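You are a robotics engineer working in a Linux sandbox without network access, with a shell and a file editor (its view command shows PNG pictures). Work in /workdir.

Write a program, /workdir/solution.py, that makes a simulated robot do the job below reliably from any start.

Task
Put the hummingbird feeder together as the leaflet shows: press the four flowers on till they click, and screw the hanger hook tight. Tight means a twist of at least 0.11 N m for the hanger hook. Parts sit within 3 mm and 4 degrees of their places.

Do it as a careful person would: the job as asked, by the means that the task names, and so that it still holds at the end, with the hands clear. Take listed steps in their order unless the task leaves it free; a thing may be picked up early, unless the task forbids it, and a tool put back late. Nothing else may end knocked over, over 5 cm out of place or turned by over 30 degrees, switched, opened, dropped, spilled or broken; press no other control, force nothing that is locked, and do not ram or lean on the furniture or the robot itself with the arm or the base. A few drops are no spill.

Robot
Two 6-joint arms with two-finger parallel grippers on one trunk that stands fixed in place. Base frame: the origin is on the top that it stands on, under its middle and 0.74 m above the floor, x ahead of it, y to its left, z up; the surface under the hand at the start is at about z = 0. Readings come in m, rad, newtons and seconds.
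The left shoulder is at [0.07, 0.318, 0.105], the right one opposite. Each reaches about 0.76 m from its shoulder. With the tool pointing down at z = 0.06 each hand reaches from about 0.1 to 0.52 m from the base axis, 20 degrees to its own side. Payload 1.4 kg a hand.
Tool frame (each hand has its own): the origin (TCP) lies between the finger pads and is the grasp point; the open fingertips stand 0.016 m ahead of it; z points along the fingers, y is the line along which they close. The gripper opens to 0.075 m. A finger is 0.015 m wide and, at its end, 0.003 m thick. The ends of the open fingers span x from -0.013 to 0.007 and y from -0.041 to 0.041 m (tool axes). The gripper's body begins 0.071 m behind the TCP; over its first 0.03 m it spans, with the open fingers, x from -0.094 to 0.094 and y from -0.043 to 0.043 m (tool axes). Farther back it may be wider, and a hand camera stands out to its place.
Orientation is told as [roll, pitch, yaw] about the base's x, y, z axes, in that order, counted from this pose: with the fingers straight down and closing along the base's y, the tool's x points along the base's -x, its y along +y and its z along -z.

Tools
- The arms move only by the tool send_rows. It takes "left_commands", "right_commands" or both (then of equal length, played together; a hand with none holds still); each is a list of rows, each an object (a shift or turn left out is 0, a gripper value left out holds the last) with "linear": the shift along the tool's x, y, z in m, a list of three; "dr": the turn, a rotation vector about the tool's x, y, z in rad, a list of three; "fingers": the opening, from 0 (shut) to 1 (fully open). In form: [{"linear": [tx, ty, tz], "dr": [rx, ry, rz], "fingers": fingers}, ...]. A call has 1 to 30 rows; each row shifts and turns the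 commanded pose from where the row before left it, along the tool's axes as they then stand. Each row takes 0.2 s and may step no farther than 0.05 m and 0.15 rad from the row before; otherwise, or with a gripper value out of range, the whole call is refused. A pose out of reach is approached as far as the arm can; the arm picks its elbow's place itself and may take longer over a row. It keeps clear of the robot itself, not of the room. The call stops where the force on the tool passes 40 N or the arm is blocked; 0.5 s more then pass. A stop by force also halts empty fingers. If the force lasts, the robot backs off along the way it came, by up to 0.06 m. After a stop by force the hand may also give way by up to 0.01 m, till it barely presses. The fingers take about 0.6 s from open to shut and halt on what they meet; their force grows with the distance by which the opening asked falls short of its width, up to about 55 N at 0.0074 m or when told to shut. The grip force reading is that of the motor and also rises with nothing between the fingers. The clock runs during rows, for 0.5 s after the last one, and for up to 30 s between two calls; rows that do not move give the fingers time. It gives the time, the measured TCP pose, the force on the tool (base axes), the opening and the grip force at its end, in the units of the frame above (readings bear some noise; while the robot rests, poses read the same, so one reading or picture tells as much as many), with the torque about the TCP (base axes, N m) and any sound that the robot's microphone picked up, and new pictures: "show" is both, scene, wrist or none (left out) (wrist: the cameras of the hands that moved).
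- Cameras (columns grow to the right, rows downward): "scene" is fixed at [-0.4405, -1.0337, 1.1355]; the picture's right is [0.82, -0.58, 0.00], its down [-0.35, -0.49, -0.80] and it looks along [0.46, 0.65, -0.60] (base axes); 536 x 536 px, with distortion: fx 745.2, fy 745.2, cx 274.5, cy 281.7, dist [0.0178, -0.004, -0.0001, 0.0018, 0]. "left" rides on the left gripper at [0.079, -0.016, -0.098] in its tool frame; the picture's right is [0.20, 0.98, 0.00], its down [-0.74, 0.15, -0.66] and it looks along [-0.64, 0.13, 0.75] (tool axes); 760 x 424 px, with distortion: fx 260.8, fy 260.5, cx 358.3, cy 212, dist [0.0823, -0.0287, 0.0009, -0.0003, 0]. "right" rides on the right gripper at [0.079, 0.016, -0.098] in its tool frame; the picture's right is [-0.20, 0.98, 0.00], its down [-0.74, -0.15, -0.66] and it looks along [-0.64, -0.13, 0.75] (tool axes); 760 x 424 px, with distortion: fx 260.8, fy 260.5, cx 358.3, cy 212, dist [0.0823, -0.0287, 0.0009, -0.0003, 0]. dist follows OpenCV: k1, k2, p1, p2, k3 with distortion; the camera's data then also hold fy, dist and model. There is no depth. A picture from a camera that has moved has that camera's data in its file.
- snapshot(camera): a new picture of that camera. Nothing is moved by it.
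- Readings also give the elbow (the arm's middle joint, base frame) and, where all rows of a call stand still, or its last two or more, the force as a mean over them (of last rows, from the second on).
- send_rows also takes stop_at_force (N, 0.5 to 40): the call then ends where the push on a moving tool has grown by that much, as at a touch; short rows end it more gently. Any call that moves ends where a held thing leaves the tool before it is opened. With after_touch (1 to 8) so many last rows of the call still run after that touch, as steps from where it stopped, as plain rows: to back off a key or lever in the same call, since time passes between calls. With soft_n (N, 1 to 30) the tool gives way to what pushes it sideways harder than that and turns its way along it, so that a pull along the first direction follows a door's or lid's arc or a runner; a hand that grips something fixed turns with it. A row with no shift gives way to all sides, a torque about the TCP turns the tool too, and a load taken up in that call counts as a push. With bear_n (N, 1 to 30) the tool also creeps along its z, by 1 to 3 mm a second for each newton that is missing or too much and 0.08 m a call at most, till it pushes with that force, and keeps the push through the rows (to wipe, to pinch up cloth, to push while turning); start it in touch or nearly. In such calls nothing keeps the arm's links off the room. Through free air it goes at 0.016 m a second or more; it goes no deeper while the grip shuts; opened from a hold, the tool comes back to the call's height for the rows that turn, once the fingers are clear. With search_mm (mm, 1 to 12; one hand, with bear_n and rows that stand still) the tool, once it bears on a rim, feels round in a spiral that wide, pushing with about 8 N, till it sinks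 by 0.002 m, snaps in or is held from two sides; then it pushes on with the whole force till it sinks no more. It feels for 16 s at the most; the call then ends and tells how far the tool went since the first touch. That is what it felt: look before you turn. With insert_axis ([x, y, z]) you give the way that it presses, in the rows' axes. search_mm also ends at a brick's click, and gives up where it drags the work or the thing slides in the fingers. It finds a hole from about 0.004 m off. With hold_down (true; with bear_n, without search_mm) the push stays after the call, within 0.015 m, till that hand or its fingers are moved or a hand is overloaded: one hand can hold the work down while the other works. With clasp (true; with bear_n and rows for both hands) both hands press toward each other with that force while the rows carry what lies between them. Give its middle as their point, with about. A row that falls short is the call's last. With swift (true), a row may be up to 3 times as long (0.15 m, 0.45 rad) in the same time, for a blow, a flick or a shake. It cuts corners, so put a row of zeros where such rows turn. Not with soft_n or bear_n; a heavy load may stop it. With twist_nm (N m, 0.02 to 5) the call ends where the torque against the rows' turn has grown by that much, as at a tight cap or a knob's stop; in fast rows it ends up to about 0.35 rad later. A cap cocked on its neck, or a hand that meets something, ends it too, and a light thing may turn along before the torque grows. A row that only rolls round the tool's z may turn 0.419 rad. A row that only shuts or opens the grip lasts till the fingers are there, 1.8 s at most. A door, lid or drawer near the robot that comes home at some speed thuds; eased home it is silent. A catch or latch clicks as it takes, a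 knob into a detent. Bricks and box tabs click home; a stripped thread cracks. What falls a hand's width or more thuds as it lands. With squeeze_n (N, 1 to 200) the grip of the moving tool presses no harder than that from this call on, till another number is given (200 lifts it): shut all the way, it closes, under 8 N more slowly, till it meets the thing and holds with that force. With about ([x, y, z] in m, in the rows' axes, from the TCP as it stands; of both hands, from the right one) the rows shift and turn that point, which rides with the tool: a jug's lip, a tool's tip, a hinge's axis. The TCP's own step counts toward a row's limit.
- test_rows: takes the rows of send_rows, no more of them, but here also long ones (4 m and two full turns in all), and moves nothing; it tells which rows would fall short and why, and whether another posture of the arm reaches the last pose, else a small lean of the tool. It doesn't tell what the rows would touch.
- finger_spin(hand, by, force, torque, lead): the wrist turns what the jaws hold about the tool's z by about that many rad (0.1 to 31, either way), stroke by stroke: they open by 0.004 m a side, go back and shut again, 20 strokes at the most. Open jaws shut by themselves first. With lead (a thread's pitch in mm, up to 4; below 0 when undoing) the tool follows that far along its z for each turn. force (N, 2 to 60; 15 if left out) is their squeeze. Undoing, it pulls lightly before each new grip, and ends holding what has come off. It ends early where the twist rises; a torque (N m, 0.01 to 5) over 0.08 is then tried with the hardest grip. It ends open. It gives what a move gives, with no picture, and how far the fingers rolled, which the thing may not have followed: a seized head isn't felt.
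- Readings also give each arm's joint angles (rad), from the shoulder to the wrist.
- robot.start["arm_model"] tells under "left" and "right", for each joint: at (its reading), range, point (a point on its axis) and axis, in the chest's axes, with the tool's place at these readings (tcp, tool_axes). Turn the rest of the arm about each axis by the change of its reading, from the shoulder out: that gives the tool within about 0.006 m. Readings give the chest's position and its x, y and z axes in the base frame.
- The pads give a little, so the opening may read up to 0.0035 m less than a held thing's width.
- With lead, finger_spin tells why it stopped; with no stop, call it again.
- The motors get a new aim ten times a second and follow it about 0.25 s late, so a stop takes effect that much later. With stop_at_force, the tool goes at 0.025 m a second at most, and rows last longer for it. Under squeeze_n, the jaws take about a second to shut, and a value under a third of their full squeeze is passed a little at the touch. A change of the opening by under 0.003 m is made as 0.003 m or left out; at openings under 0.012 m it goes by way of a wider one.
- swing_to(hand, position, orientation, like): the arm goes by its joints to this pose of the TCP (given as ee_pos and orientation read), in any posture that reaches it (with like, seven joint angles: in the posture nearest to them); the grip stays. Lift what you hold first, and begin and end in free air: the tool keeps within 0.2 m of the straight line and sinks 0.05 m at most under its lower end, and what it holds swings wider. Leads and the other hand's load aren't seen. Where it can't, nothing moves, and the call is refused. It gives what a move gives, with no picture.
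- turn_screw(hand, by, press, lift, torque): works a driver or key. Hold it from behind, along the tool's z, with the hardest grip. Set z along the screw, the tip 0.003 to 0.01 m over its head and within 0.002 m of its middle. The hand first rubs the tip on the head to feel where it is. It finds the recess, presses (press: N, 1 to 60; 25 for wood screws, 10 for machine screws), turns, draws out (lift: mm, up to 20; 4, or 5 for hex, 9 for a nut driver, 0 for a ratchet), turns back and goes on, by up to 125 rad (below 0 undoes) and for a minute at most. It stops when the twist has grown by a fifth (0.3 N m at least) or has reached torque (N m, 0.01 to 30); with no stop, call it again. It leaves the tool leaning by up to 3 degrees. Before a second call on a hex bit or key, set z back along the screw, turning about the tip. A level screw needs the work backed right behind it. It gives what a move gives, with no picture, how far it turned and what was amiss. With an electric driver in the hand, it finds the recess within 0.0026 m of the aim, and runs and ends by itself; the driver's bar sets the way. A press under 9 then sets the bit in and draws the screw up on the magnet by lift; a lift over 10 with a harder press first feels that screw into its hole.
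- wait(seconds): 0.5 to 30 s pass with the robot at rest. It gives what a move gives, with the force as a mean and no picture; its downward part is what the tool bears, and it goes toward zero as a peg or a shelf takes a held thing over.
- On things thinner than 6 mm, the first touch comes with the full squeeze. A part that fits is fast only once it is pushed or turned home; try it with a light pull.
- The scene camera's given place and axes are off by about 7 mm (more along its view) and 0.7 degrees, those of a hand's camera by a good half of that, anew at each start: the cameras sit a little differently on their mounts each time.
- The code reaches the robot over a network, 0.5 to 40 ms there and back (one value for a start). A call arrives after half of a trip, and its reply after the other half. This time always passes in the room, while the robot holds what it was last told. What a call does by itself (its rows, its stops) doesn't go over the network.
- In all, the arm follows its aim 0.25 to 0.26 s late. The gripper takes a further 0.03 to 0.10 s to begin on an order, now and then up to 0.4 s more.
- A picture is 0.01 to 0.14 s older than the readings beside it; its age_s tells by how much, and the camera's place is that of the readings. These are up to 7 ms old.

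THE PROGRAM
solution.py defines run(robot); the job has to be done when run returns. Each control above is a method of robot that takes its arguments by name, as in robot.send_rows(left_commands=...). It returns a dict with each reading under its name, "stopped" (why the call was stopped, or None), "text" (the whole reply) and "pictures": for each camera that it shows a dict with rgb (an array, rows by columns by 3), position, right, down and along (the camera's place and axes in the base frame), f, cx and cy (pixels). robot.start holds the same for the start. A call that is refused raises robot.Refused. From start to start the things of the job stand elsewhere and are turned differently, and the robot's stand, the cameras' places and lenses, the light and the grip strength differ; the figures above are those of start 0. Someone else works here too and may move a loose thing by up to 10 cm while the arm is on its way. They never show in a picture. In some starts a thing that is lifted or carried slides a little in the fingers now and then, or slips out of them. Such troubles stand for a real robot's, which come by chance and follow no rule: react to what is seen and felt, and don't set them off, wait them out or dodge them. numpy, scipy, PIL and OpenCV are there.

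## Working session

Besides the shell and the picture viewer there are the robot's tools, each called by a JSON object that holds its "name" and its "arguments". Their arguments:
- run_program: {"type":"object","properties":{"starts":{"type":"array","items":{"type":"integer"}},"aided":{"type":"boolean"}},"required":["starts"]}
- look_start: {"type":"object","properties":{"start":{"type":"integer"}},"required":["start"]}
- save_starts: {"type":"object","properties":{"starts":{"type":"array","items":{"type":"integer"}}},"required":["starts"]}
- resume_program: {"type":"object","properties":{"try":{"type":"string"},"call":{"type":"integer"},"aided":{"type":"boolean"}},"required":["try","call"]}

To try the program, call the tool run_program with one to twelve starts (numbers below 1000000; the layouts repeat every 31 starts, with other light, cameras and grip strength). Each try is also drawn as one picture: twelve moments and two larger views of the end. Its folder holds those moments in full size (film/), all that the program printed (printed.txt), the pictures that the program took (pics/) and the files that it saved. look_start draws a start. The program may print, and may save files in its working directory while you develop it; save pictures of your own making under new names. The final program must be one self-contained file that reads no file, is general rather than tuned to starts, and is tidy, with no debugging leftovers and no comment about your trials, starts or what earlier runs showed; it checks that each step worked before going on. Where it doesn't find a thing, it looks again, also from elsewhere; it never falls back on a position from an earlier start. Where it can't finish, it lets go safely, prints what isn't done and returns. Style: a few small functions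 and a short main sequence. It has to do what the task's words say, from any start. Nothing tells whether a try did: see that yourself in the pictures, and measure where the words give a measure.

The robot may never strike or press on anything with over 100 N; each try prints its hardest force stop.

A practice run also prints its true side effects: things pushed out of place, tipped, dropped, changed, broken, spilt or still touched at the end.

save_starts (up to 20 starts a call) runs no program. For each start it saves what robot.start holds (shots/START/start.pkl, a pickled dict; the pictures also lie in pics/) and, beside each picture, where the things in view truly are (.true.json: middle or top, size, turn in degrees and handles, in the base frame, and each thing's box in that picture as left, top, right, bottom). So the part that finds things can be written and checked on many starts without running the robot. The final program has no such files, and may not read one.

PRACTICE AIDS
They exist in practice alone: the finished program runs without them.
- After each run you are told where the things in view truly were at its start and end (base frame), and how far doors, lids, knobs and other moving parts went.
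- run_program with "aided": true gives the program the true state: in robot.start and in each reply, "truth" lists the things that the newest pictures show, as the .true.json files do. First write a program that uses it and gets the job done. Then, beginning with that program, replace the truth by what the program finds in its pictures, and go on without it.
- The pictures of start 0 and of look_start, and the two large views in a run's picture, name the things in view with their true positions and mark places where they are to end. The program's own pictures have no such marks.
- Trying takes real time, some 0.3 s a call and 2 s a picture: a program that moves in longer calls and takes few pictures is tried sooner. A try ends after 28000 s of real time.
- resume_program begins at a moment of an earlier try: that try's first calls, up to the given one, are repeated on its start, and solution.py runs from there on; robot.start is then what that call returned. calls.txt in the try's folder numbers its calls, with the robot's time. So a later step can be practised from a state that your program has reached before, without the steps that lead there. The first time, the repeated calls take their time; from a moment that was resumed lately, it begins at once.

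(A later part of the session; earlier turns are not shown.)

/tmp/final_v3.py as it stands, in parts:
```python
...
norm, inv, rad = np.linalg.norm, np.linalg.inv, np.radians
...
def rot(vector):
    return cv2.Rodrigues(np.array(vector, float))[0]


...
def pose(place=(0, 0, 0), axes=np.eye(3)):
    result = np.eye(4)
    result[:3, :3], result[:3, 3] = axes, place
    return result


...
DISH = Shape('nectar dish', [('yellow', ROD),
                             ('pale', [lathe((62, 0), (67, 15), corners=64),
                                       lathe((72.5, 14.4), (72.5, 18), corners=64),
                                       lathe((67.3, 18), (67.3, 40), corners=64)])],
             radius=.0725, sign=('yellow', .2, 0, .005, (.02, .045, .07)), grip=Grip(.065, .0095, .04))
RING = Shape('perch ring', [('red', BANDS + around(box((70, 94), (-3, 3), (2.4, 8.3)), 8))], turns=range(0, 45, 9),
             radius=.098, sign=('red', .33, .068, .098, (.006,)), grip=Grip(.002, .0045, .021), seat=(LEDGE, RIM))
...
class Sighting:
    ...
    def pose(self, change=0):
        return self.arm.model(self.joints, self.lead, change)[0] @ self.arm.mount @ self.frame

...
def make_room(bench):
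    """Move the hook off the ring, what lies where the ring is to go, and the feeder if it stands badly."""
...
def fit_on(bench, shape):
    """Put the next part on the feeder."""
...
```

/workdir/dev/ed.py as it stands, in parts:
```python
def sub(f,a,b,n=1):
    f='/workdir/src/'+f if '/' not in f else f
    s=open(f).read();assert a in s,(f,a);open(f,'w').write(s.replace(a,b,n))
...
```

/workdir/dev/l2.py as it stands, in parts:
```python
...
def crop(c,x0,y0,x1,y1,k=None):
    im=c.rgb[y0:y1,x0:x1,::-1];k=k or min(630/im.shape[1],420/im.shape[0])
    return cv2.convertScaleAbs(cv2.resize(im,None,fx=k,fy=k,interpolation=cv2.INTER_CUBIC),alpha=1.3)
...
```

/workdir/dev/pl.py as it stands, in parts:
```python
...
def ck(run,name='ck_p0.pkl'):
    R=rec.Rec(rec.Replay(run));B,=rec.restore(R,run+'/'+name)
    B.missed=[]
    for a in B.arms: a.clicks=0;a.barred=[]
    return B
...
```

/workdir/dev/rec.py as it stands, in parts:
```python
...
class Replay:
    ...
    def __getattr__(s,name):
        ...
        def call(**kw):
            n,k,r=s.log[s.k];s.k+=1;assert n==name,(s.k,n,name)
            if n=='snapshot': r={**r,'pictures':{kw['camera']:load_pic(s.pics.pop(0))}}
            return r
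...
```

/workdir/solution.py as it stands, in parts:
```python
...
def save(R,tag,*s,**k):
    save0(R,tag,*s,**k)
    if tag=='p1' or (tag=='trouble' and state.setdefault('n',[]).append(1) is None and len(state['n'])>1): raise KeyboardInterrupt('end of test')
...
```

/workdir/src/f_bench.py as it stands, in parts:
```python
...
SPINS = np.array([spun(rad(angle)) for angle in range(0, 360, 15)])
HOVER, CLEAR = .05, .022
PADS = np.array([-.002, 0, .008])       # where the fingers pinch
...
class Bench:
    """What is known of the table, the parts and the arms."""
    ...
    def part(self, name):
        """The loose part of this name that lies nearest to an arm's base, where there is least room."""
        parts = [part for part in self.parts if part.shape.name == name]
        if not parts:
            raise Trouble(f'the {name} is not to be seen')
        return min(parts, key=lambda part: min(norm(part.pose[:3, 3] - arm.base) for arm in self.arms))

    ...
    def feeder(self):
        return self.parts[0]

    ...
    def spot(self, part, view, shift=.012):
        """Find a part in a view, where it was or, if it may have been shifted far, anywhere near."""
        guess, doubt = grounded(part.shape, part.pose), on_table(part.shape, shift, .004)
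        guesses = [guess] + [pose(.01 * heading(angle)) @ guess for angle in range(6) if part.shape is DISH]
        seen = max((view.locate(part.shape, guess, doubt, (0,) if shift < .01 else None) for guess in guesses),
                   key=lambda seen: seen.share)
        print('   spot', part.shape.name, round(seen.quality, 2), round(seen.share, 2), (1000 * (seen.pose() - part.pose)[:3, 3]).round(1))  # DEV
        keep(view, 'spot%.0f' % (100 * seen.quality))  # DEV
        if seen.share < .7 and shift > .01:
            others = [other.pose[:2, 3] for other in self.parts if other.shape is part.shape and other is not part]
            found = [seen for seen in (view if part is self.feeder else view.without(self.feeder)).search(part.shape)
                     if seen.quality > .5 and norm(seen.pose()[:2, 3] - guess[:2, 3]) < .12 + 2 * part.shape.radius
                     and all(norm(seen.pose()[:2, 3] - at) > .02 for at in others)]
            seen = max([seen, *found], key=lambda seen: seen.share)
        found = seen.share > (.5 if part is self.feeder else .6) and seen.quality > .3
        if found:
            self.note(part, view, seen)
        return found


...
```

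```bash
cd /workdir; cp /tmp/final_v3.py solution.py; for n in 273 276 280; do echo "#### $n"; sed -n '/^Trouble/,$p' runs/051_start$n/log.txt | cut -c1-210 | head -70; done
```

```text
#### 273
Trouble: test drop.
== checkpoint trouble call 144 t 283 cpu 80 real 392
    nectar dish [2.53]
    perch ring [2.57]
    feeder cover [4.8, 0.35, 0.07, 0.05]
found [('dish', 2.5), ('ring', 2.6), ('over', 4.8)]
    hanger hook [0.53]
    feeder flower [6.01, 5.83, 4.91, 3.72, 0.93, 0.17, 0.1]
    ant moat [1.2, 0.18, 0.08]
found [('dish', 2.5), ('ring', 2.6), ('over', 4.8), ('hook', 0.5), ('ower', 6.0), ('ower', 4.9), ('ower', 5.8), ('ower', 3.7), ('moat', 1.2)]
RING True [362. 211.  19.] [ 0.9 -0.1] dish [370. 210.] [('nectar dish', [0.363, 0.215, 0.048], 0), ('perch ring', [0.363, 0.214, 0.024], 0)]
 dish [ 7. -5.];  ring [-1. -3.]; cover [-4. -7.];  hook [ 6. -2.]; lower [-6.  3.]; lower [-4.  1.]; lower [ 1. -0.]; lower [-6. -0.];  moat [  0. -14.]; 
== checkpoint p0 call 221 t 395 cpu 109 real 548
 awkward 0.0
 take perch ring left cost 0.62 pitch 0 [ 0.05 -0.08  2.25  1.01  1.55  1.31] 0.021
   vantage [-0.04 -0.06  0.04] [-0.7  -0.66 -0.56]
   spot perch ring 0.85 0.85 [ 0.7 -1.   0.9]
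  [232 436s] down 26 e[0.9 0.8 0.4] 0.5d f[ 4 -1  2] w21.1 
  [233 438s] down 13 e[1.2 1.1 2.4] 0.8d f[ 0 -1  3] w21.1 
  [234 439s] down -0 e[0.9 0.6 2.1] 0.7d f[1 0 3] w21.1 
  [235 440s] shut e[0.8 1.1 1.2] 0.4d f[2 1 4] w4.1 | true z 18 tilt 0 off [-1 -1] dish [0.365, 0.214] t0
   held 0.85 [ 1.1 -0.7  0.   3.8 -3.1  6.6]
   vantage [-0.04  0.06  0.  ] [-0.79 -0.75 -0.46]
   held 0.83 [ 0.5 -0.1  0.1  0.9  1.2  5.5]
   spot nectar dish 0.91 0.91 [-3.9  1.2  0. ]
   held 0.88 [ 0.   0.   0.1 -2.  -1.2  1.1]
   spot nectar dish 0.92 0.92 [-1.8 -1.   0.3]
  [250 459s] down 29 e[-0.5  1.2  0.9] 0.3d f[0 1 3] w4.0 | true z 46 tilt 1 off [1 1] dish [0.364, 0.213] t0
  [251 460s] down 21 e[-0.6  0.3  1.7] 0.2d f[-1  1  3] w4.0 | true z 38 tilt 1 off [1 0] dish [0.364, 0.213] t0
  [252 462s] down 12 e[-0.2  0.1  0.6] 0.3d f[-1  1  2] w4.0 | true z 29 tilt 0 off [1 0] dish [0.364, 0.213] t0
  [253 463s] down 4 e[ 0.1 -0.5  0.6] 0.5d f[-1  1  2] w4.0 | true z 21 tilt 0 off [1 0] dish [0.364, 0.213] t0
  [254 464s] down -4 e[0.  0.1 4.2] 0.4d f[2 1 8] w4.0 | true z 16 tilt 2 off [1 0] dish [0.364, 0.213] t0
   placed perch ring 0.86 [ 0.  -0.1  0.1] tilt [ 0.  -0.1]
   spot feeder 0.86 0.86 [0.1 0.  0.2]
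  [259 470s] done e[0. 0. 0.] 0.0d f[ 0  0 -4] w75.1 | true z 18 tilt 0 off [1 0] dish [0.364, 0.213] t0
== checkpoint p1 call 259 t 470 cpu 114 real 626
Traceback (most recent call last):
  File "/workdir/dev/rec.py", line 98, in main
    with contextlib.redirect_stdout(out): job(R,*state)
                                          ~~~^^^^^^^^^^
  File "/tmp/core_47016.py", line 1706, in run
    attempt(assemble, bench)
    ~~~~~~~^^^^^^^^^^^^^^^^^
  File "/tmp/core_47016.py", line 1694, in attempt
    step(bench)
    ~~~~^^^^^^^
  File "/tmp/core_47016.py", line 1687, in assemble
    save(bench.robot, 'p%d' % len(bench.fitted), bench)  # DEV
    ~~~~^^^^^^^^^^^^^^^^^^^^^^^^^^^^^^^^^^^^^^^^^^^^^^^
  File "solution.py", line 21, in save
    if tag=='p1' or (tag=='trouble' and state.setdefault('n',[]).append(1) is None and len(state['n'])>1): raise KeyboardInterrupt('end of test')
                                                                                                           ^^^^^^^^^^^^^^^^^^^^^^^^^^^^^^^^^^^^^^
KeyboardInterrupt: end of test
#### 276
Trouble: test drop.
== checkpoint trouble call 100 t 172 cpu 38 real 237
    nectar dish [1.13]
    perch ring []
    feeder cover [2.46, 0.16]
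found [('dish', 1.1), ('over', 2.5)]
    hanger hook [2.84]
    feeder flower [7.64, 3.95, 3.91, 2.07, 1.36, 0.38, 0.15]
    ant moat [5.87, 0.05]
found [('dish', 1.1), ('over', 2.5), ('hook', 2.8), ('ower', 7.6), ('ower', 3.9), ('ower', 3.9), ('ower', 2.1), ('moat', 5.9)]
    nectar dish [2.85]
    perch ring [0.3]
    feeder cover [5.22, 0.18]
found [('dish', 2.9), ('ring', 0.3), ('over', 5.2)]
    hanger hook [4.77]
    feeder flower [11.79, 9.19, 7.04, 3.52, 1.55, 0.79, 0.25]
    ant moat [9.62, 0.16, 0.13]
found [('dish', 2.9), ('ring', 0.3), ('over', 5.2), ('hook', 4.8), ('ower', 11.8), ('ower', 9.2), ('ower', 7.0), ('ower', 3.5), ('moat', 9.6)]
RING True [ 392. -323.   40.] [7.9 4.3] dish [ 379. -332.] [('nectar dish', [0.385, -0.332, 0.048], 0), ('perch ring', [0.396, -0.323, 0.04], 21)]
 dish [-6. -0.];  ring [-4.  0.]; cover [-6.  1.];  hook [-3. -1.]; lower [-5.  1.]; lower [-6.  0.]; lower [-7. -1.]; lower [-6.  0.];  moat [-3. -3.]; 
== checkpoint p0 call 222 t 385 cpu 112 real 538
 awkward 0.0
 take perch ring right cost 0.30 pitch 10 [ 0.22  0.2   1.85  1.08  1.52 -0.42] 0.021
   vantage [0. 0. 0.] [-0.82 -0.74 -0.69]
   spot perch ring 0.91 0.91 [-4.  -0.5 -4.6]
 take perch ring right cost 0.46 pitch 10 [ 0.29  0.36  1.74  1.2   1.63 -0.36] 0.021
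   vantage [0. 0. 0.] [-0.81 -0.64 -0.63]
   spot perch ring 0.91 0.91 [-0.1 -0.2  1.1]
  [241 428s] down 27 e[1.  1.  2.4] 0.9d f[0 0 2] w21.5 
  [242 429s] down 14 e[1.3 0.8 0.7] 0.5d f[-1 -1  3] w21.5 
  [243 431s] down -0 e[-0.3 -0.2  0.8] 0.2d f[0 0 3] w21.5 
  [244 432s] shut e[-0.1 -0.3  0.1] 0.4d f[1 0 2] w3.9 | true z -11 tilt 20 off [9 8] dish [0.385, -0.332] t0
   held 0.9 [ 3.7  0.3  0.4  3.5  1.8 35.4]
   vantage [-0.08  0.06  0.  ] [-0.73 -0.72 -0.69]
   held 0.83 [ 0.4 -0.  -0.   2.5  3.6  4.7]
   spot nectar dish 0.76 0.76 [2.3 0.6 1.5]
   held 0.83 [0.1 0.1 0.  0.  1.8 0.9]
   spot nectar dish 0.83 0.83 [-1.2 -0.6 -0.6]
  [259 450s] down 26 e[-0.8  1.7 -2.7] 0.6d f[7 1 1] w3.9 | true z 39 tilt 0 off [1 0] dish [0.385, -0.332] t0
  [260 452s] down 16 e[-0.6  0.7  0.4] 0.4d f[0 1 3] w3.9 | true z 32 tilt 1 off [1 0] dish [0.385, -0.332] t0
  [261 453s] down 6 e[-1.4  0.4 -0.4] 0.6d f[-2  2  2] w3.9 | true z 23 tilt 0 off [1 0] dish [0.385, -0.332] t0
  [262 454s] down -4 e[-1.1  0.2  4.1] 0.7d f[0 1 6] w3.9 | true z 18 tilt 0 off [1 0] dish [0.385, -0.332] t0
   placed perch ring 0.8 [-1.   0.3 -0.5] tilt [ 0.1 -0.3]
   spot feeder 0.78 0.78 [ 0.   0.2 -0.2]
  [267 460s] done e[0. 0. 0.] 0.0d f[ 0  0 -3] w75.0 | true z 18 tilt 0 off [-1 -1] dish [0.385, -0.332] t0
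== checkpoint p1 call 267 t 460 cpu 118 real 616
Traceback (most recent call last):
  File "/workdir/dev/rec.py", line 98, in main
    with contextlib.redirect_stdout(out): job(R,*state)
                                          ~~~^^^^^^^^^^
  File "/tmp/core_31879.py", line 1706, in run
    attempt(assemble, bench)
    ~~~~~~~^^^^^^^^^^^^^^^^^
  File "/tmp/core_31879.py", line 1694, in attempt
    step(bench)
    ~~~~^^^^^^^
  File "/tmp/core_31879.py", line 1687, in assemble
    save(bench.robot, 'p%d' % len(bench.fitted), bench)  # DEV
    ~~~~^^^^^^^^^^^^^^^^^^^^^^^^^^^^^^^^^^^^^^^^^^^^^^^
  File "solution.py", line 21, in save
    if tag=='p1' or (tag=='trouble' and state.setdefault('n',[]).append(1) is None and len(state['n'])>1): raise KeyboardInterrupt('end of test')
                                                                                                           ^^^^^^^^^^^^^^^^^^^^^^^^^^^^^^^^^^^^^^
KeyboardInterrupt: end of test
#### 280
Trouble: test drop.
== checkpoint trouble call 100 t 172 cpu 36 real 237
    nectar dish [2.95]
    perch ring []
    feeder cover [5.49, 0.09, 0.07]
found [('dish', 2.9), ('over', 5.5)]
    hanger hook [1.74]
    feeder flower [5.08, 4.6, 3.62, 2.62, 0.61, 0.46, 0.23]
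    ant moat [5.51, 0.08]
found [('dish', 2.9), ('over', 5.5), ('hook', 1.7), ('ower', 5.1), ('ower', 4.6), ('ower', 3.6), ('ower', 2.6), ('moat', 5.5)]
    nectar dish [4.81]
    perch ring [1.17]
    feeder cover [11.46, 0.07, 0.09]
found [('dish', 4.8), ('ring', 1.2), ('over', 11.5)]
    hanger hook [2.5]
    feeder flower [10.7, 9.5, 7.73, 7.29, 1.1, 0.39, 0.21]
    ant moat [10.57, 0.12, 0.05]
found [('dish', 4.8), ('ring', 1.2), ('over', 11.5), ('hook', 2.5), ('ower', 10.7), ('ower', 9.5), ('ower', 7.7), ('ower', 7.3), ('moat', 10.6)]
RING True [190. -17.  18.] [0.1 1.4] dish [191.  -8.] [('nectar dish', [0.197, -0.005, 0.048], 0), ('perch ring', [0.2, -0.018, 0.04], 21)]
 dish [-6. -3.];  ring [-10.   1.]; cover [-6.  2.];  hook [-10.  -3.]; lower [-6. -1.]; lower [-3. -1.]; lower [110. -48.]; lower [-6. -0.];  moat [-10.  -1.]; 
== checkpoint p0 call 220 t 388 cpu 112 real 548
 awkward 0.4
 take perch ring right cost 0.38 pitch 0 [ 1.15 -0.16  2.32  1.    1.56 -1.83] 0.021
   vantage [0. 0. 0.] [-0.73 -0.66 -0.6 ]
   spot perch ring 0.03 0.38 [ 1.8 -1.2  7.9]
   spot perch ring 0.43 0.44 [ 3.3 -0.2  7.6]
   spot perch ring 0.34 0.34 [ 1.3 -1.2  4.7]
Trouble: the perch ring is not where it was.
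== checkpoint trouble call 239 t 436 cpu 118 real 589
Traceback (most recent call last):
  File "/tmp/core_16196.py", line 1694, in attempt
    step(bench)
    ~~~~^^^^^^^
  File "/tmp/core_16196.py", line 1686, in assemble
    fit_on(bench, shape)
    ~~~~~~^^^^^^^^^^^^^^
  File "/tmp/core_16196.py", line 1576, in fit_on
    arm, seat = offer(bench, part)
                ~~~~~^^^^^^^^^^^^^
  File "/tmp/core_16196.py", line 1533, in offer
    plan = fetch(bench, part, planner)
  File "/tmp/core_16196.py", line 1420, in fetch
    return take(bench, part, planner)
  File "/tmp/core_16196.py", line 1378, in take
    look(bench, plan.arm, part, raised(plan.grasp, HOVER))
    ~~~~^^^^^^^^^^^^^^^^^^^^^^^^^^^^^^^^^^^^^^^^^^^^^^^^^^
  File "/tmp/core_16196.py", line 1306, in look
    raise Trouble(f'the {part.shape.name} is not where it was')
core.Trouble: the perch ring is not where it was

During handling of the above exception, another exception occurred:

Traceback (most recent call last):
  File "/workdir/dev/rec.py", line 98, in main
    with contextlib.redirect_stdout(out): job(R,*state)
                                          ~~~^^^^^^^^^^
  File "/tmp/core_16196.py", line 1706, in run
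    attempt(assemble, bench)
    ~~~~~~~^^^^^^^^^^^^^^^^^
  File "/tmp/core_16196.py", line 1698, in attempt
    save(bench.robot, 'trouble', bench)  # DEV
    ~~~~^^^^^^^^^^^^^^^^^^^^^^^^^^^^^^^
  File "solution.py", line 21, in save
    if tag=='p1' or (tag=='trouble' and state.setdefault('n',[]).append(1) is None and len(state['n'])>1): raise KeyboardInterrupt('end of test')
                                                                                                           ^^^^^^^^^^^^^^^^^^^^^^^^^^^^^^^^^^^^^^
KeyboardInterrupt: end of test
```

```bash
cd /workdir/dev; python - <<'P'
from ed import sub
sub('f_bench.py',"""HOVER, CLEAR =""","""TILTS = SPINS[::3] @ pose((.012, 0, .035), rot((0, rad(21), 0)))        # how the ring may rest on the dish's rim
HOVER, CLEAR =""")
sub('f_bench.py',"""if part.shape is DISH]
""","""if part.shape is DISH]
        guesses += [self.feeder.pose @ tilt for tilt in TILTS if part.shape is ASKEW]
""")
P
cd /workdir; bash dev/mk.sh; cp solution.py /tmp/final_v4.py; diff /tmp/final_v3.py solution.py; mkdir -p /tmp/o; cd /tmp/o; timeout 50 python - <<'P'
import sys;sys.path.insert(0,'/workdir/dev')
from pl import *
import core
d='/workdir/runs/051_start280';B=ck(d,'ck_p0_220.pkl');r=B.robot.r
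n=sum(l[0]=='snapshot' for l in r.log[:220]);r.k=220;r.pics=r.pics[n:]
spot0=Bench.spot
def spot(s,p,v,*a):
    ok=spot0(s,p,v,*a);print(ok,(p.pose[:3,3]*1e3).round(),np.degrees(np.arcsin(p.pose[:2,2])).round(1),flush=True);return False
Bench.spot=spot
try: make_room(B);fit_on(B,RING)
except Exception as e: print(repr(e))
P
```

```text
 1679 10557 83901 solution.py
python3.13: No module named pyflakes
0
181a182
> ASKEW = replace(RING)       # the ring when it has fallen on the dish
686c687
<     if shape is HOOK:
---
>     if shape in (HOOK, ASKEW):
899a901
> TILTS = SPINS[::3] @ pose((.012, 0, .035), rot((0, rad(21), 0)))        # how the ring may rest on the dish's rim
951a954,955
>     if part.shape is ASKEW:
>         return [(grip, frame @ tools) for grip, tools in grasps(Part(RING, np.eye(4), []), pitch)]
986,988c990,992
<     def part(self, *shapes):
<         """The loose part of such a shape that lies nearest to an arm's base, where there is least room."""
<         parts = [part for part in self.parts if part.shape in shapes]
---
>     def part(self, name):
>         """The loose part of this name that lies nearest to an arm's base, where there is least room."""
>         parts = [part for part in self.parts if part.shape.name == name]
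990c994
<             raise Trouble(f'the {shapes[0].name} is not to be seen')
---
>             raise Trouble(f'the {name} is not to be seen')
1069a1074,1075
>             if kind is RING and tracks and norm((tracks[0][0].pose() - self.feeder.track[0].pose())[:2, 3]) < .08:
>                 return [Part(ASKEW, None, tracks[0])]
1200c1206
<         if part.shape is not HOOK and (part.shape is not RING or seen.pose()[2, 3] < .01):
---
>         if part.shape not in (HOOK, ASKEW) and (part.shape is not RING or seen.pose()[2, 3] < .01):
1212a1219
>         guesses += [self.feeder.pose @ tilt for tilt in TILTS if part.shape is ASKEW]
1232c1239,1241
<     """The nearest pose in which a part lies on the table."""
---
>     """The nearest pose in which a part lies on the table, or on the dish if it has fallen there."""
>     if shape is ASKEW:
>         return raised(frame, np.clip(frame[2, 3], LEDGE, RIM) - frame[2, 3])
1359a1369
>                 part.shape = RING if part.shape is ASKEW else part.shape
1415c1425
<     feeder, loose = bench.feeder, [part for part in bench.parts[1:] if part.shape is not RING]
---
>     feeder, loose = bench.feeder, [part for part in bench.parts[1:] if part.shape not in (RING, ASKEW)]
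1542c1552
<     part = bench.part(shape, *[STANDING] * (shape is HOOK))
---
>     part = bench.part(shape.name)
 awkward 0.4
 take perch ring right cost 0.38 pitch 0 [ 1.15 -0.16  2.32  1.    1.56 -1.83] 0.021
   vantage [0. 0. 0.] [-0.73 -0.66 -0.6 ]
   spot perch ring 0.93 0.93 [ 2.1 -3.  19.4]
True [192. -20.  37.] [  4.  -20.4]
   spot perch ring 0.94 0.94 [0.6 0.  0.3]
True [193. -20.  38.] [  3.9 -20.5]
   spot perch ring 0.95 0.95 [-0.5  1.   0.3]
True [192. -19.  38.] [  4.2 -20.5]
Trouble('the perch ring is not where it was')
```

{"name": "run_program", "arguments": {"starts": [283,284,285,286,287,288]}}

```text
start 283: the program ran to its end; ended at 1016 s after 660 calls; force stops 0; side effects: none; picture: runs/052_start283/film.png
truly, at the start (base frame, m): nectar dish middle [0.303, -0.23, 0.048], turned 95.0 degrees; perch ring middle [0.306, 0.016, 0.006], turned 176.0 degrees; feeder cover middle [0.366, -0.455, 0.015], turned 51.0 degrees; ant moat middle [-0.009, -0.161, 0.013], turned 14.0 degrees; feeder flower middle [0.22, -0.368, 0.008], turned -153.0 degrees; feeder flower middle [0.11, -0.116, 0.008], turned 95.0 degrees; feeder flower middle [0.265, -0.655, 0.008], turned -78.0 degrees; feeder flower middle [0.144, -0.475, 0.008], turned 130.0 degrees; hanger hook middle [0.129, 0.126, 0.009], turned 172.0 degrees; yellow plant label middle [0.391, 0.35, 0.03], turned -90.0 degrees; pink plant label middle [0.389, 0.39, 0.03], turned -90.0 degrees; purple pot middle [0.302, 0.362, 0.037], turned -90.0 degrees; purple plant label middle [0.389, 0.43, 0.03], turned -90.0 degrees; label stand middle [0.39, 0.41, 0.011], turned -90.0 degrees; hook block middle [0.345, 0.165, 0.01], turned -90.0 degrees; blue plant label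 middle [0.389, 0.47, 0.03], turned -90.0 degrees
truly, at the end (base frame, m): nectar dish middle [0.251, -0.192, 0.048], turned 2.0 degrees; perch ring middle [0.251, -0.192, 0.024], turned -6.0 degrees; feeder cover middle [0.251, -0.192, 0.05], turned 72.0 degrees; ant moat middle [0.251, -0.192, 0.077], turned -25.0 degrees; feeder flower middle [0.294, -0.171, 0.054], turned -112.0 degrees; feeder flower middle [0.272, -0.235, 0.054], turned 26.0 degrees; feeder flower middle [0.229, -0.149, 0.054], turned -70.0 degrees; feeder flower middle [0.208, -0.213, 0.054], turned 69.0 degrees; hanger hook middle [0.251, -0.192, 0.149], turned 75.0 degrees; blue pot middle [0.215, 0.362, 0.037], turned -90.0 degrees; purple pot middle [0.302, 0.362, 0.037], turned -90.0 degrees; label stand middle [0.39, 0.41, 0.011], turned -90.0 degrees; hook block middle [0.345, 0.165, 0.01], turned -90.0 degrees; feeder leaflet middle [0.553, -0.083, 0.133], turned -85.0 degrees
The feeder is put together.

start 284: the program ran to its end; ended at 880 s after 573 calls; force stops 0; side effects: none; picture: runs/052_start284/film.png
truly, at the start (base frame, m): nectar dish middle [0.352, 0.097, 0.048], turned -4.0 degrees; perch ring middle [0.298, 0.348, 0.006], turned 100.0 degrees; feeder cover middle [0.481, -0.132, 0.015], turned -131.0 degrees; ant moat middle [0.462, 0.427, 0.013], turned 5.0 degrees; feeder flower middle [0.171, 0.064, 0.008], turned -36.0 degrees; feeder flower middle [0.195, 0.187, 0.008], turned -39.0 degrees; feeder flower middle [0.237, -0.152, 0.008], turned -178.0 degrees; feeder flower middle [0.335, -0.16, 0.008], turned -100.0 degrees; hanger hook middle [0.403, 0.594, 0.009], turned -110.0 degrees; feeder leaflet middle [0.609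, 0.304, 0.133], turned -88.0 degrees; hook block middle [0.395, 0.515, 0.01], turned -90.0 degrees; yellow plant label middle [0.441, 0.7, 0.03], turned -90.0 degrees; purple pot middle [0.352, 0.712, 0.037], turned -90.0 degrees
truly, at the end (base frame, m): nectar dish middle [0.342, 0.103, 0.048], turned -10.0 degrees; perch ring middle [0.341, 0.104, 0.024], turned 12.0 degrees; feeder cover middle [0.341, 0.103, 0.05], turned -90.0 degrees; ant moat middle [0.342, 0.102, 0.077], turned -19.0 degrees; feeder flower middle [0.308, 0.138, 0.054], turned 13.0 degrees; feeder flower middle [0.307, 0.07, 0.054], turned -138.0 degrees; feeder flower middle [0.375, 0.138, 0.054], turned 79.0 degrees; feeder flower middle [0.375, 0.069, 0.054], turned -74.0 degrees; hanger hook middle [0.342, 0.103, 0.149], turned -64.0 degrees; hook block middle [0.395, 0.515, 0.01], turned -90.0 degrees; feeder leaflet middle [0.609, 0.304, 0.133], turned -88.0 degrees; blue pot middle [0.265, 0.712, 0.037], turned -90.0 degrees; purple pot middle [0.352, 0.712, 0.037], turned -90.0 degrees
The feeder is put together.

start 285: the program ran to its end; ended at 920 s after 611 calls; force stops 0; side effects: none; picture: runs/052_start285/film.png
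truly, at the start (base frame, m): nectar dish middle [0.359, 0.12, 0.048], turned 87.0 degrees; perch ring middle [0.328, 0.388, 0.006], turned -7.0 degrees; feeder cover middle [0.403, -0.125, 0.015], turned 90.0 degrees; ant moat middle [0.249, 0.579, 0.013], turned 134.0 degrees; feeder flower middle [0.196, -0.016, 0.008], turned -102.0 degrees; feeder flower middle [0.282, -0.045, 0.008], turned 137.0 degrees; feeder flower middle [0.189, -0.077, 0.008], turned 75.0 degrees; hanger hook middle [0.388, 0.483, 0.016], turned -27.0 degrees; feeder leaflet middle [0.572, 0.263, 0.133], turned -88.0 degrees; hook block middle [0.398, 0.557, 0.01], turned -113.0 degrees
truly, at the end (base frame, m): nectar dish middle [0.349, 0.145, 0.048], turned 60.0 degrees; perch ring middle [0.349, 0.146, 0.024], turned -149.0 degrees; feeder cover middle [0.349, 0.146, 0.05], turned 73.0 degrees; ant moat middle [0.349, 0.145, 0.077], turned 13.0 degrees; feeder flower middle [0.392, 0.169, 0.054], turned -18.0 degrees; feeder flower middle [0.326, 0.188, 0.054], turned 161.0 degrees; feeder flower middle [0.372, 0.104, 0.054], turned 120.0 degrees; feeder flower middle [0.307, 0.123, 0.054], turned 36.0 degrees; hanger hook middle [0.349, 0.145, 0.149], turned -78.0 degrees; hook block middle [0.398, 0.557, 0.01], turned -113.0 degrees; feeder leaflet middle [0.572, 0.263, 0.133], turned -88.0 degrees
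The feeder is put together.

start 286: the program ran to its end; ended at 985 s after 645 calls; force stops 0; side effects: none; picture: runs/052_start286/film.png
truly, at the start (base frame, m): nectar dish middle [0.255, 0.057, 0.048], turned -99.0 degrees; perch ring middle [0.388, 0.263, 0.006], turned -85.0 degrees; feeder cover middle [0.378, -0.264, 0.015], turned 100.0 degrees; ant moat middle [0.062, 0.098, 0.013], turned 92.0 degrees; feeder flower middle [0.458, 0.09, 0.008], turned -45.0 degrees; feeder flower middle [0.405, -0.122, 0.008], turned 19.0 degrees; feeder flower middle [0.395, -0.053, 0.008], turned 138.0 degrees; feeder flower middle [0.107, -0.051, 0.008], turned -104.0 degrees; hanger hook middle [0.469, 0.21, 0.014], turned 48.0 degrees; hook block middle [0.395, 0.415, 0.01], turned -90.0 degrees; feeder leaflet middle [0.609, 0.191, 0.133], turned -90.0 degrees; yellow plant label middle [0.441, 0.6, 0.03], turned -90.0 degrees; purple pot middle [0.352, 0.612, 0.037], turned -90.0 degrees; pink plant label middle [0.439, 0.64, 0.03], turned -90.0 degrees; label stand middle [0.44, 0.66, 0.011], turned -90.0 degrees; purple plant label middle [0.439, 0.68, 0.03], turned -90.0 degrees
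truly, at the end (base frame, m): nectar dish middle [0.233, 0.038, 0.048], turned -130.0 degrees; perch ring middle [0.233, 0.038, 0.024], turned -170.0 degrees; feeder cover middle [0.234, 0.039, 0.05], turned 76.0 degrees; ant moat middle [0.233, 0.039, 0.077], turned 1.0 degrees; feeder flower middle [0.209, 0.08, 0.054], turned -98.0 degrees; feeder flower middle [0.193, 0.014, 0.054], turned 20.0 degrees; feeder flower middle [0.258, -0.002, 0.054], turned 105.0 degrees; feeder flower middle [0.275, 0.063, 0.054], turned -108.0 degrees; hanger hook middle [0.233, 0.038, 0.149], turned 61.0 degrees; hook block middle [0.395, 0.415, 0.01], turned -90.0 degrees; blue pot middle [0.265, 0.612, 0.037], turned -90.0 degrees; purple pot middle [0.352, 0.612, 0.037], turned -90.0 degrees; yellow plant label middle [0.441, 0.6, 0.03], turned -90.0 degrees; pink pot middle [0.265, 0.7, 0.037], turned -90.0 degrees; pink plant label middle [0.439, 0.64, 0.03], turned -90.0 degrees; yellow pot middle [0.352, 0.7, 0.037], turned -90.0 degrees
The feeder is put together.

start 287: the program ran to its end; ended at 975 s after 636 calls; force stops 0; side effects: none; picture: runs/052_start287/film.png
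truly, at the start (base frame, m): nectar dish middle [0.375, 0.239, 0.048], turned 2.0 degrees; perch ring middle [0.344, 0.435, 0.006], turned -88.0 degrees; feeder cover middle [0.368, 0.032, 0.015], turned -167.0 degrees; feeder flower middle [0.225, 0.14, 0.008], turned 120.0 degrees; feeder flower middle [0.32, -0.088, 0.008], turned 163.0 degrees; feeder flower middle [0.267, -0.108, 0.008], turned -173.0 degrees; feeder flower middle [0.177, 0.251, 0.008], turned 48.0 degrees; hanger hook middle [0.226, 0.595, 0.011], turned -131.0 degrees; feeder leaflet middle [0.588, 0.326, 0.133], turned -93.0 degrees; hook block middle [0.287, 0.607, 0.01], turned -106.0 degrees
truly, at the end (base frame, m): nectar dish middle [0.338, 0.225, 0.048], turned -16.0 degrees; perch ring middle [0.337, 0.224, 0.024], turned -138.0 degrees; feeder cover middle [0.338, 0.225, 0.05], turned -139.0 degrees; ant moat middle [0.338, 0.224, 0.077], turned -24.0 degrees; feeder flower middle [0.334, 0.177, 0.054], turned 118.0 degrees; feeder flower middle [0.29, 0.228, 0.054], turned 160.0 degrees; feeder flower middle [0.385, 0.221, 0.054], turned -172.0 degrees; feeder flower middle [0.341, 0.273, 0.054], turned 106.0 degrees; hanger hook middle [0.338, 0.225, 0.149], turned -51.0 degrees; hook block middle [0.287, 0.607, 0.01], turned -106.0 degrees; feeder leaflet middle [0.588, 0.326, 0.133], turned -93.0 degrees
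The feeder is put together.

start 288: the program ran to its end; ended at 915 s after 602 calls; force stops 0; side effects: none; picture: runs/052_start288/film.png
truly, at the start (base frame, m): nectar dish middle [0.322, 0.09, 0.048], turned 110.0 degrees; perch ring middle [0.459, 0.283, 0.006], turned -137.0 degrees; feeder cover middle [0.187, -0.051, 0.015], turned -142.0 degrees; ant moat middle [0.584, 0.521, 0.013], turned -107.0 degrees; feeder flower middle [0.241, 0.206, 0.008], turned 113.0 degrees; feeder flower middle [0.191, 0.273, 0.008], turned -156.0 degrees; feeder flower middle [0.143, 0.13, 0.008], turned -169.0 degrees; feeder flower middle [-0.014, 0.12, 0.008], turned 54.0 degrees; hanger hook middle [0.502, 0.468, 0.009], turned -121.0 degrees; hook block middle [0.643, 0.368, 0.01], turned -135.0 degrees; feeder leaflet middle [0.588, 0.019, 0.133], turned -135.0 degrees; blue pot middle [0.691, 0.599, 0.037], turned -135.0 degrees; purple pot middle [0.752, 0.537, 0.037], turned -135.0 degrees
truly, at the end (base frame, m): nectar dish middle [0.312, 0.113, 0.048], turned 79.0 degrees; perch ring middle [0.313, 0.114, 0.024], turned 160.0 degrees; feeder cover middle [0.313, 0.114, 0.05], turned -105.0 degrees; ant moat middle [0.313, 0.113, 0.077], turned 154.0 degrees; feeder flower middle [0.354, 0.138, 0.054], turned -180.0 degrees; feeder flower middle [0.289, 0.156, 0.054], turned 114.0 degrees; feeder flower middle [0.336, 0.072, 0.054], turned 162.0 degrees; feeder flower middle [0.271, 0.09, 0.054], turned -54.0 degrees; hanger hook middle [0.312, 0.113, 0.149], turned 47.0 degrees
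truly, parts that move: side window handle turns from 0 (shut) to 90 (open) degrees: 0 at the start, 0 to 0 on the way, 0 at the end
The feeder is put together.
```

```bash
cd /workdir; cmp solution.py /tmp/final_v4.py && echo same; grep -nE "DEV|open\(|truth|pickle|import " solution.py; python - <<'P'
from PIL import Image
M=Image.new('RGB',(1200,800))
for k,n in enumerate(range(283,289)):
    M.paste(Image.open(f'runs/052_start{n}/film.png').crop((120,600,520,1000)),(k%3*400,k//3*400))
M.save('/tmp/m.png')
P
```

```text
same
7:from contextlib import suppress
8:from copy import copy
9:from dataclasses import dataclass, replace
10:from functools import cached_property, lru_cache
11:from itertools import chain, product
13:import cv2
14:import numpy as np
15:from scipy.linalg import block_diag
16:from scipy.spatial.transform import Rotation
```

View /tmp/m.png

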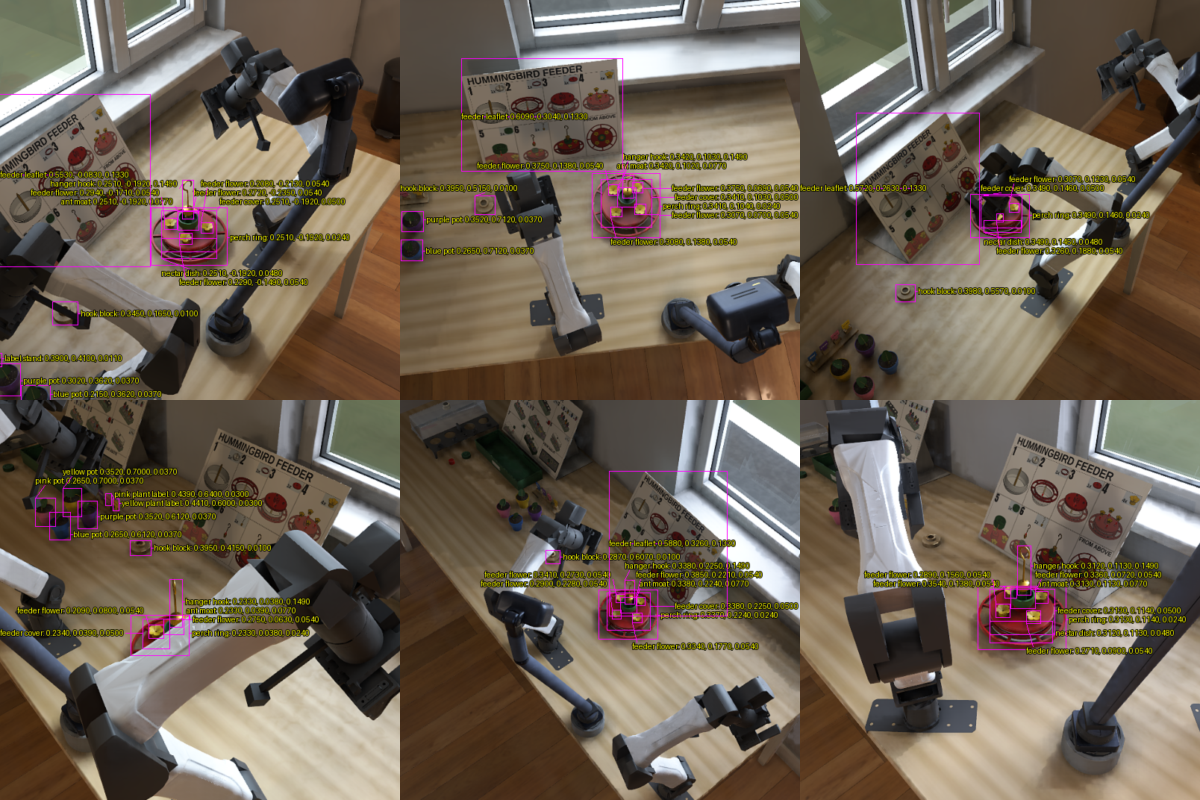

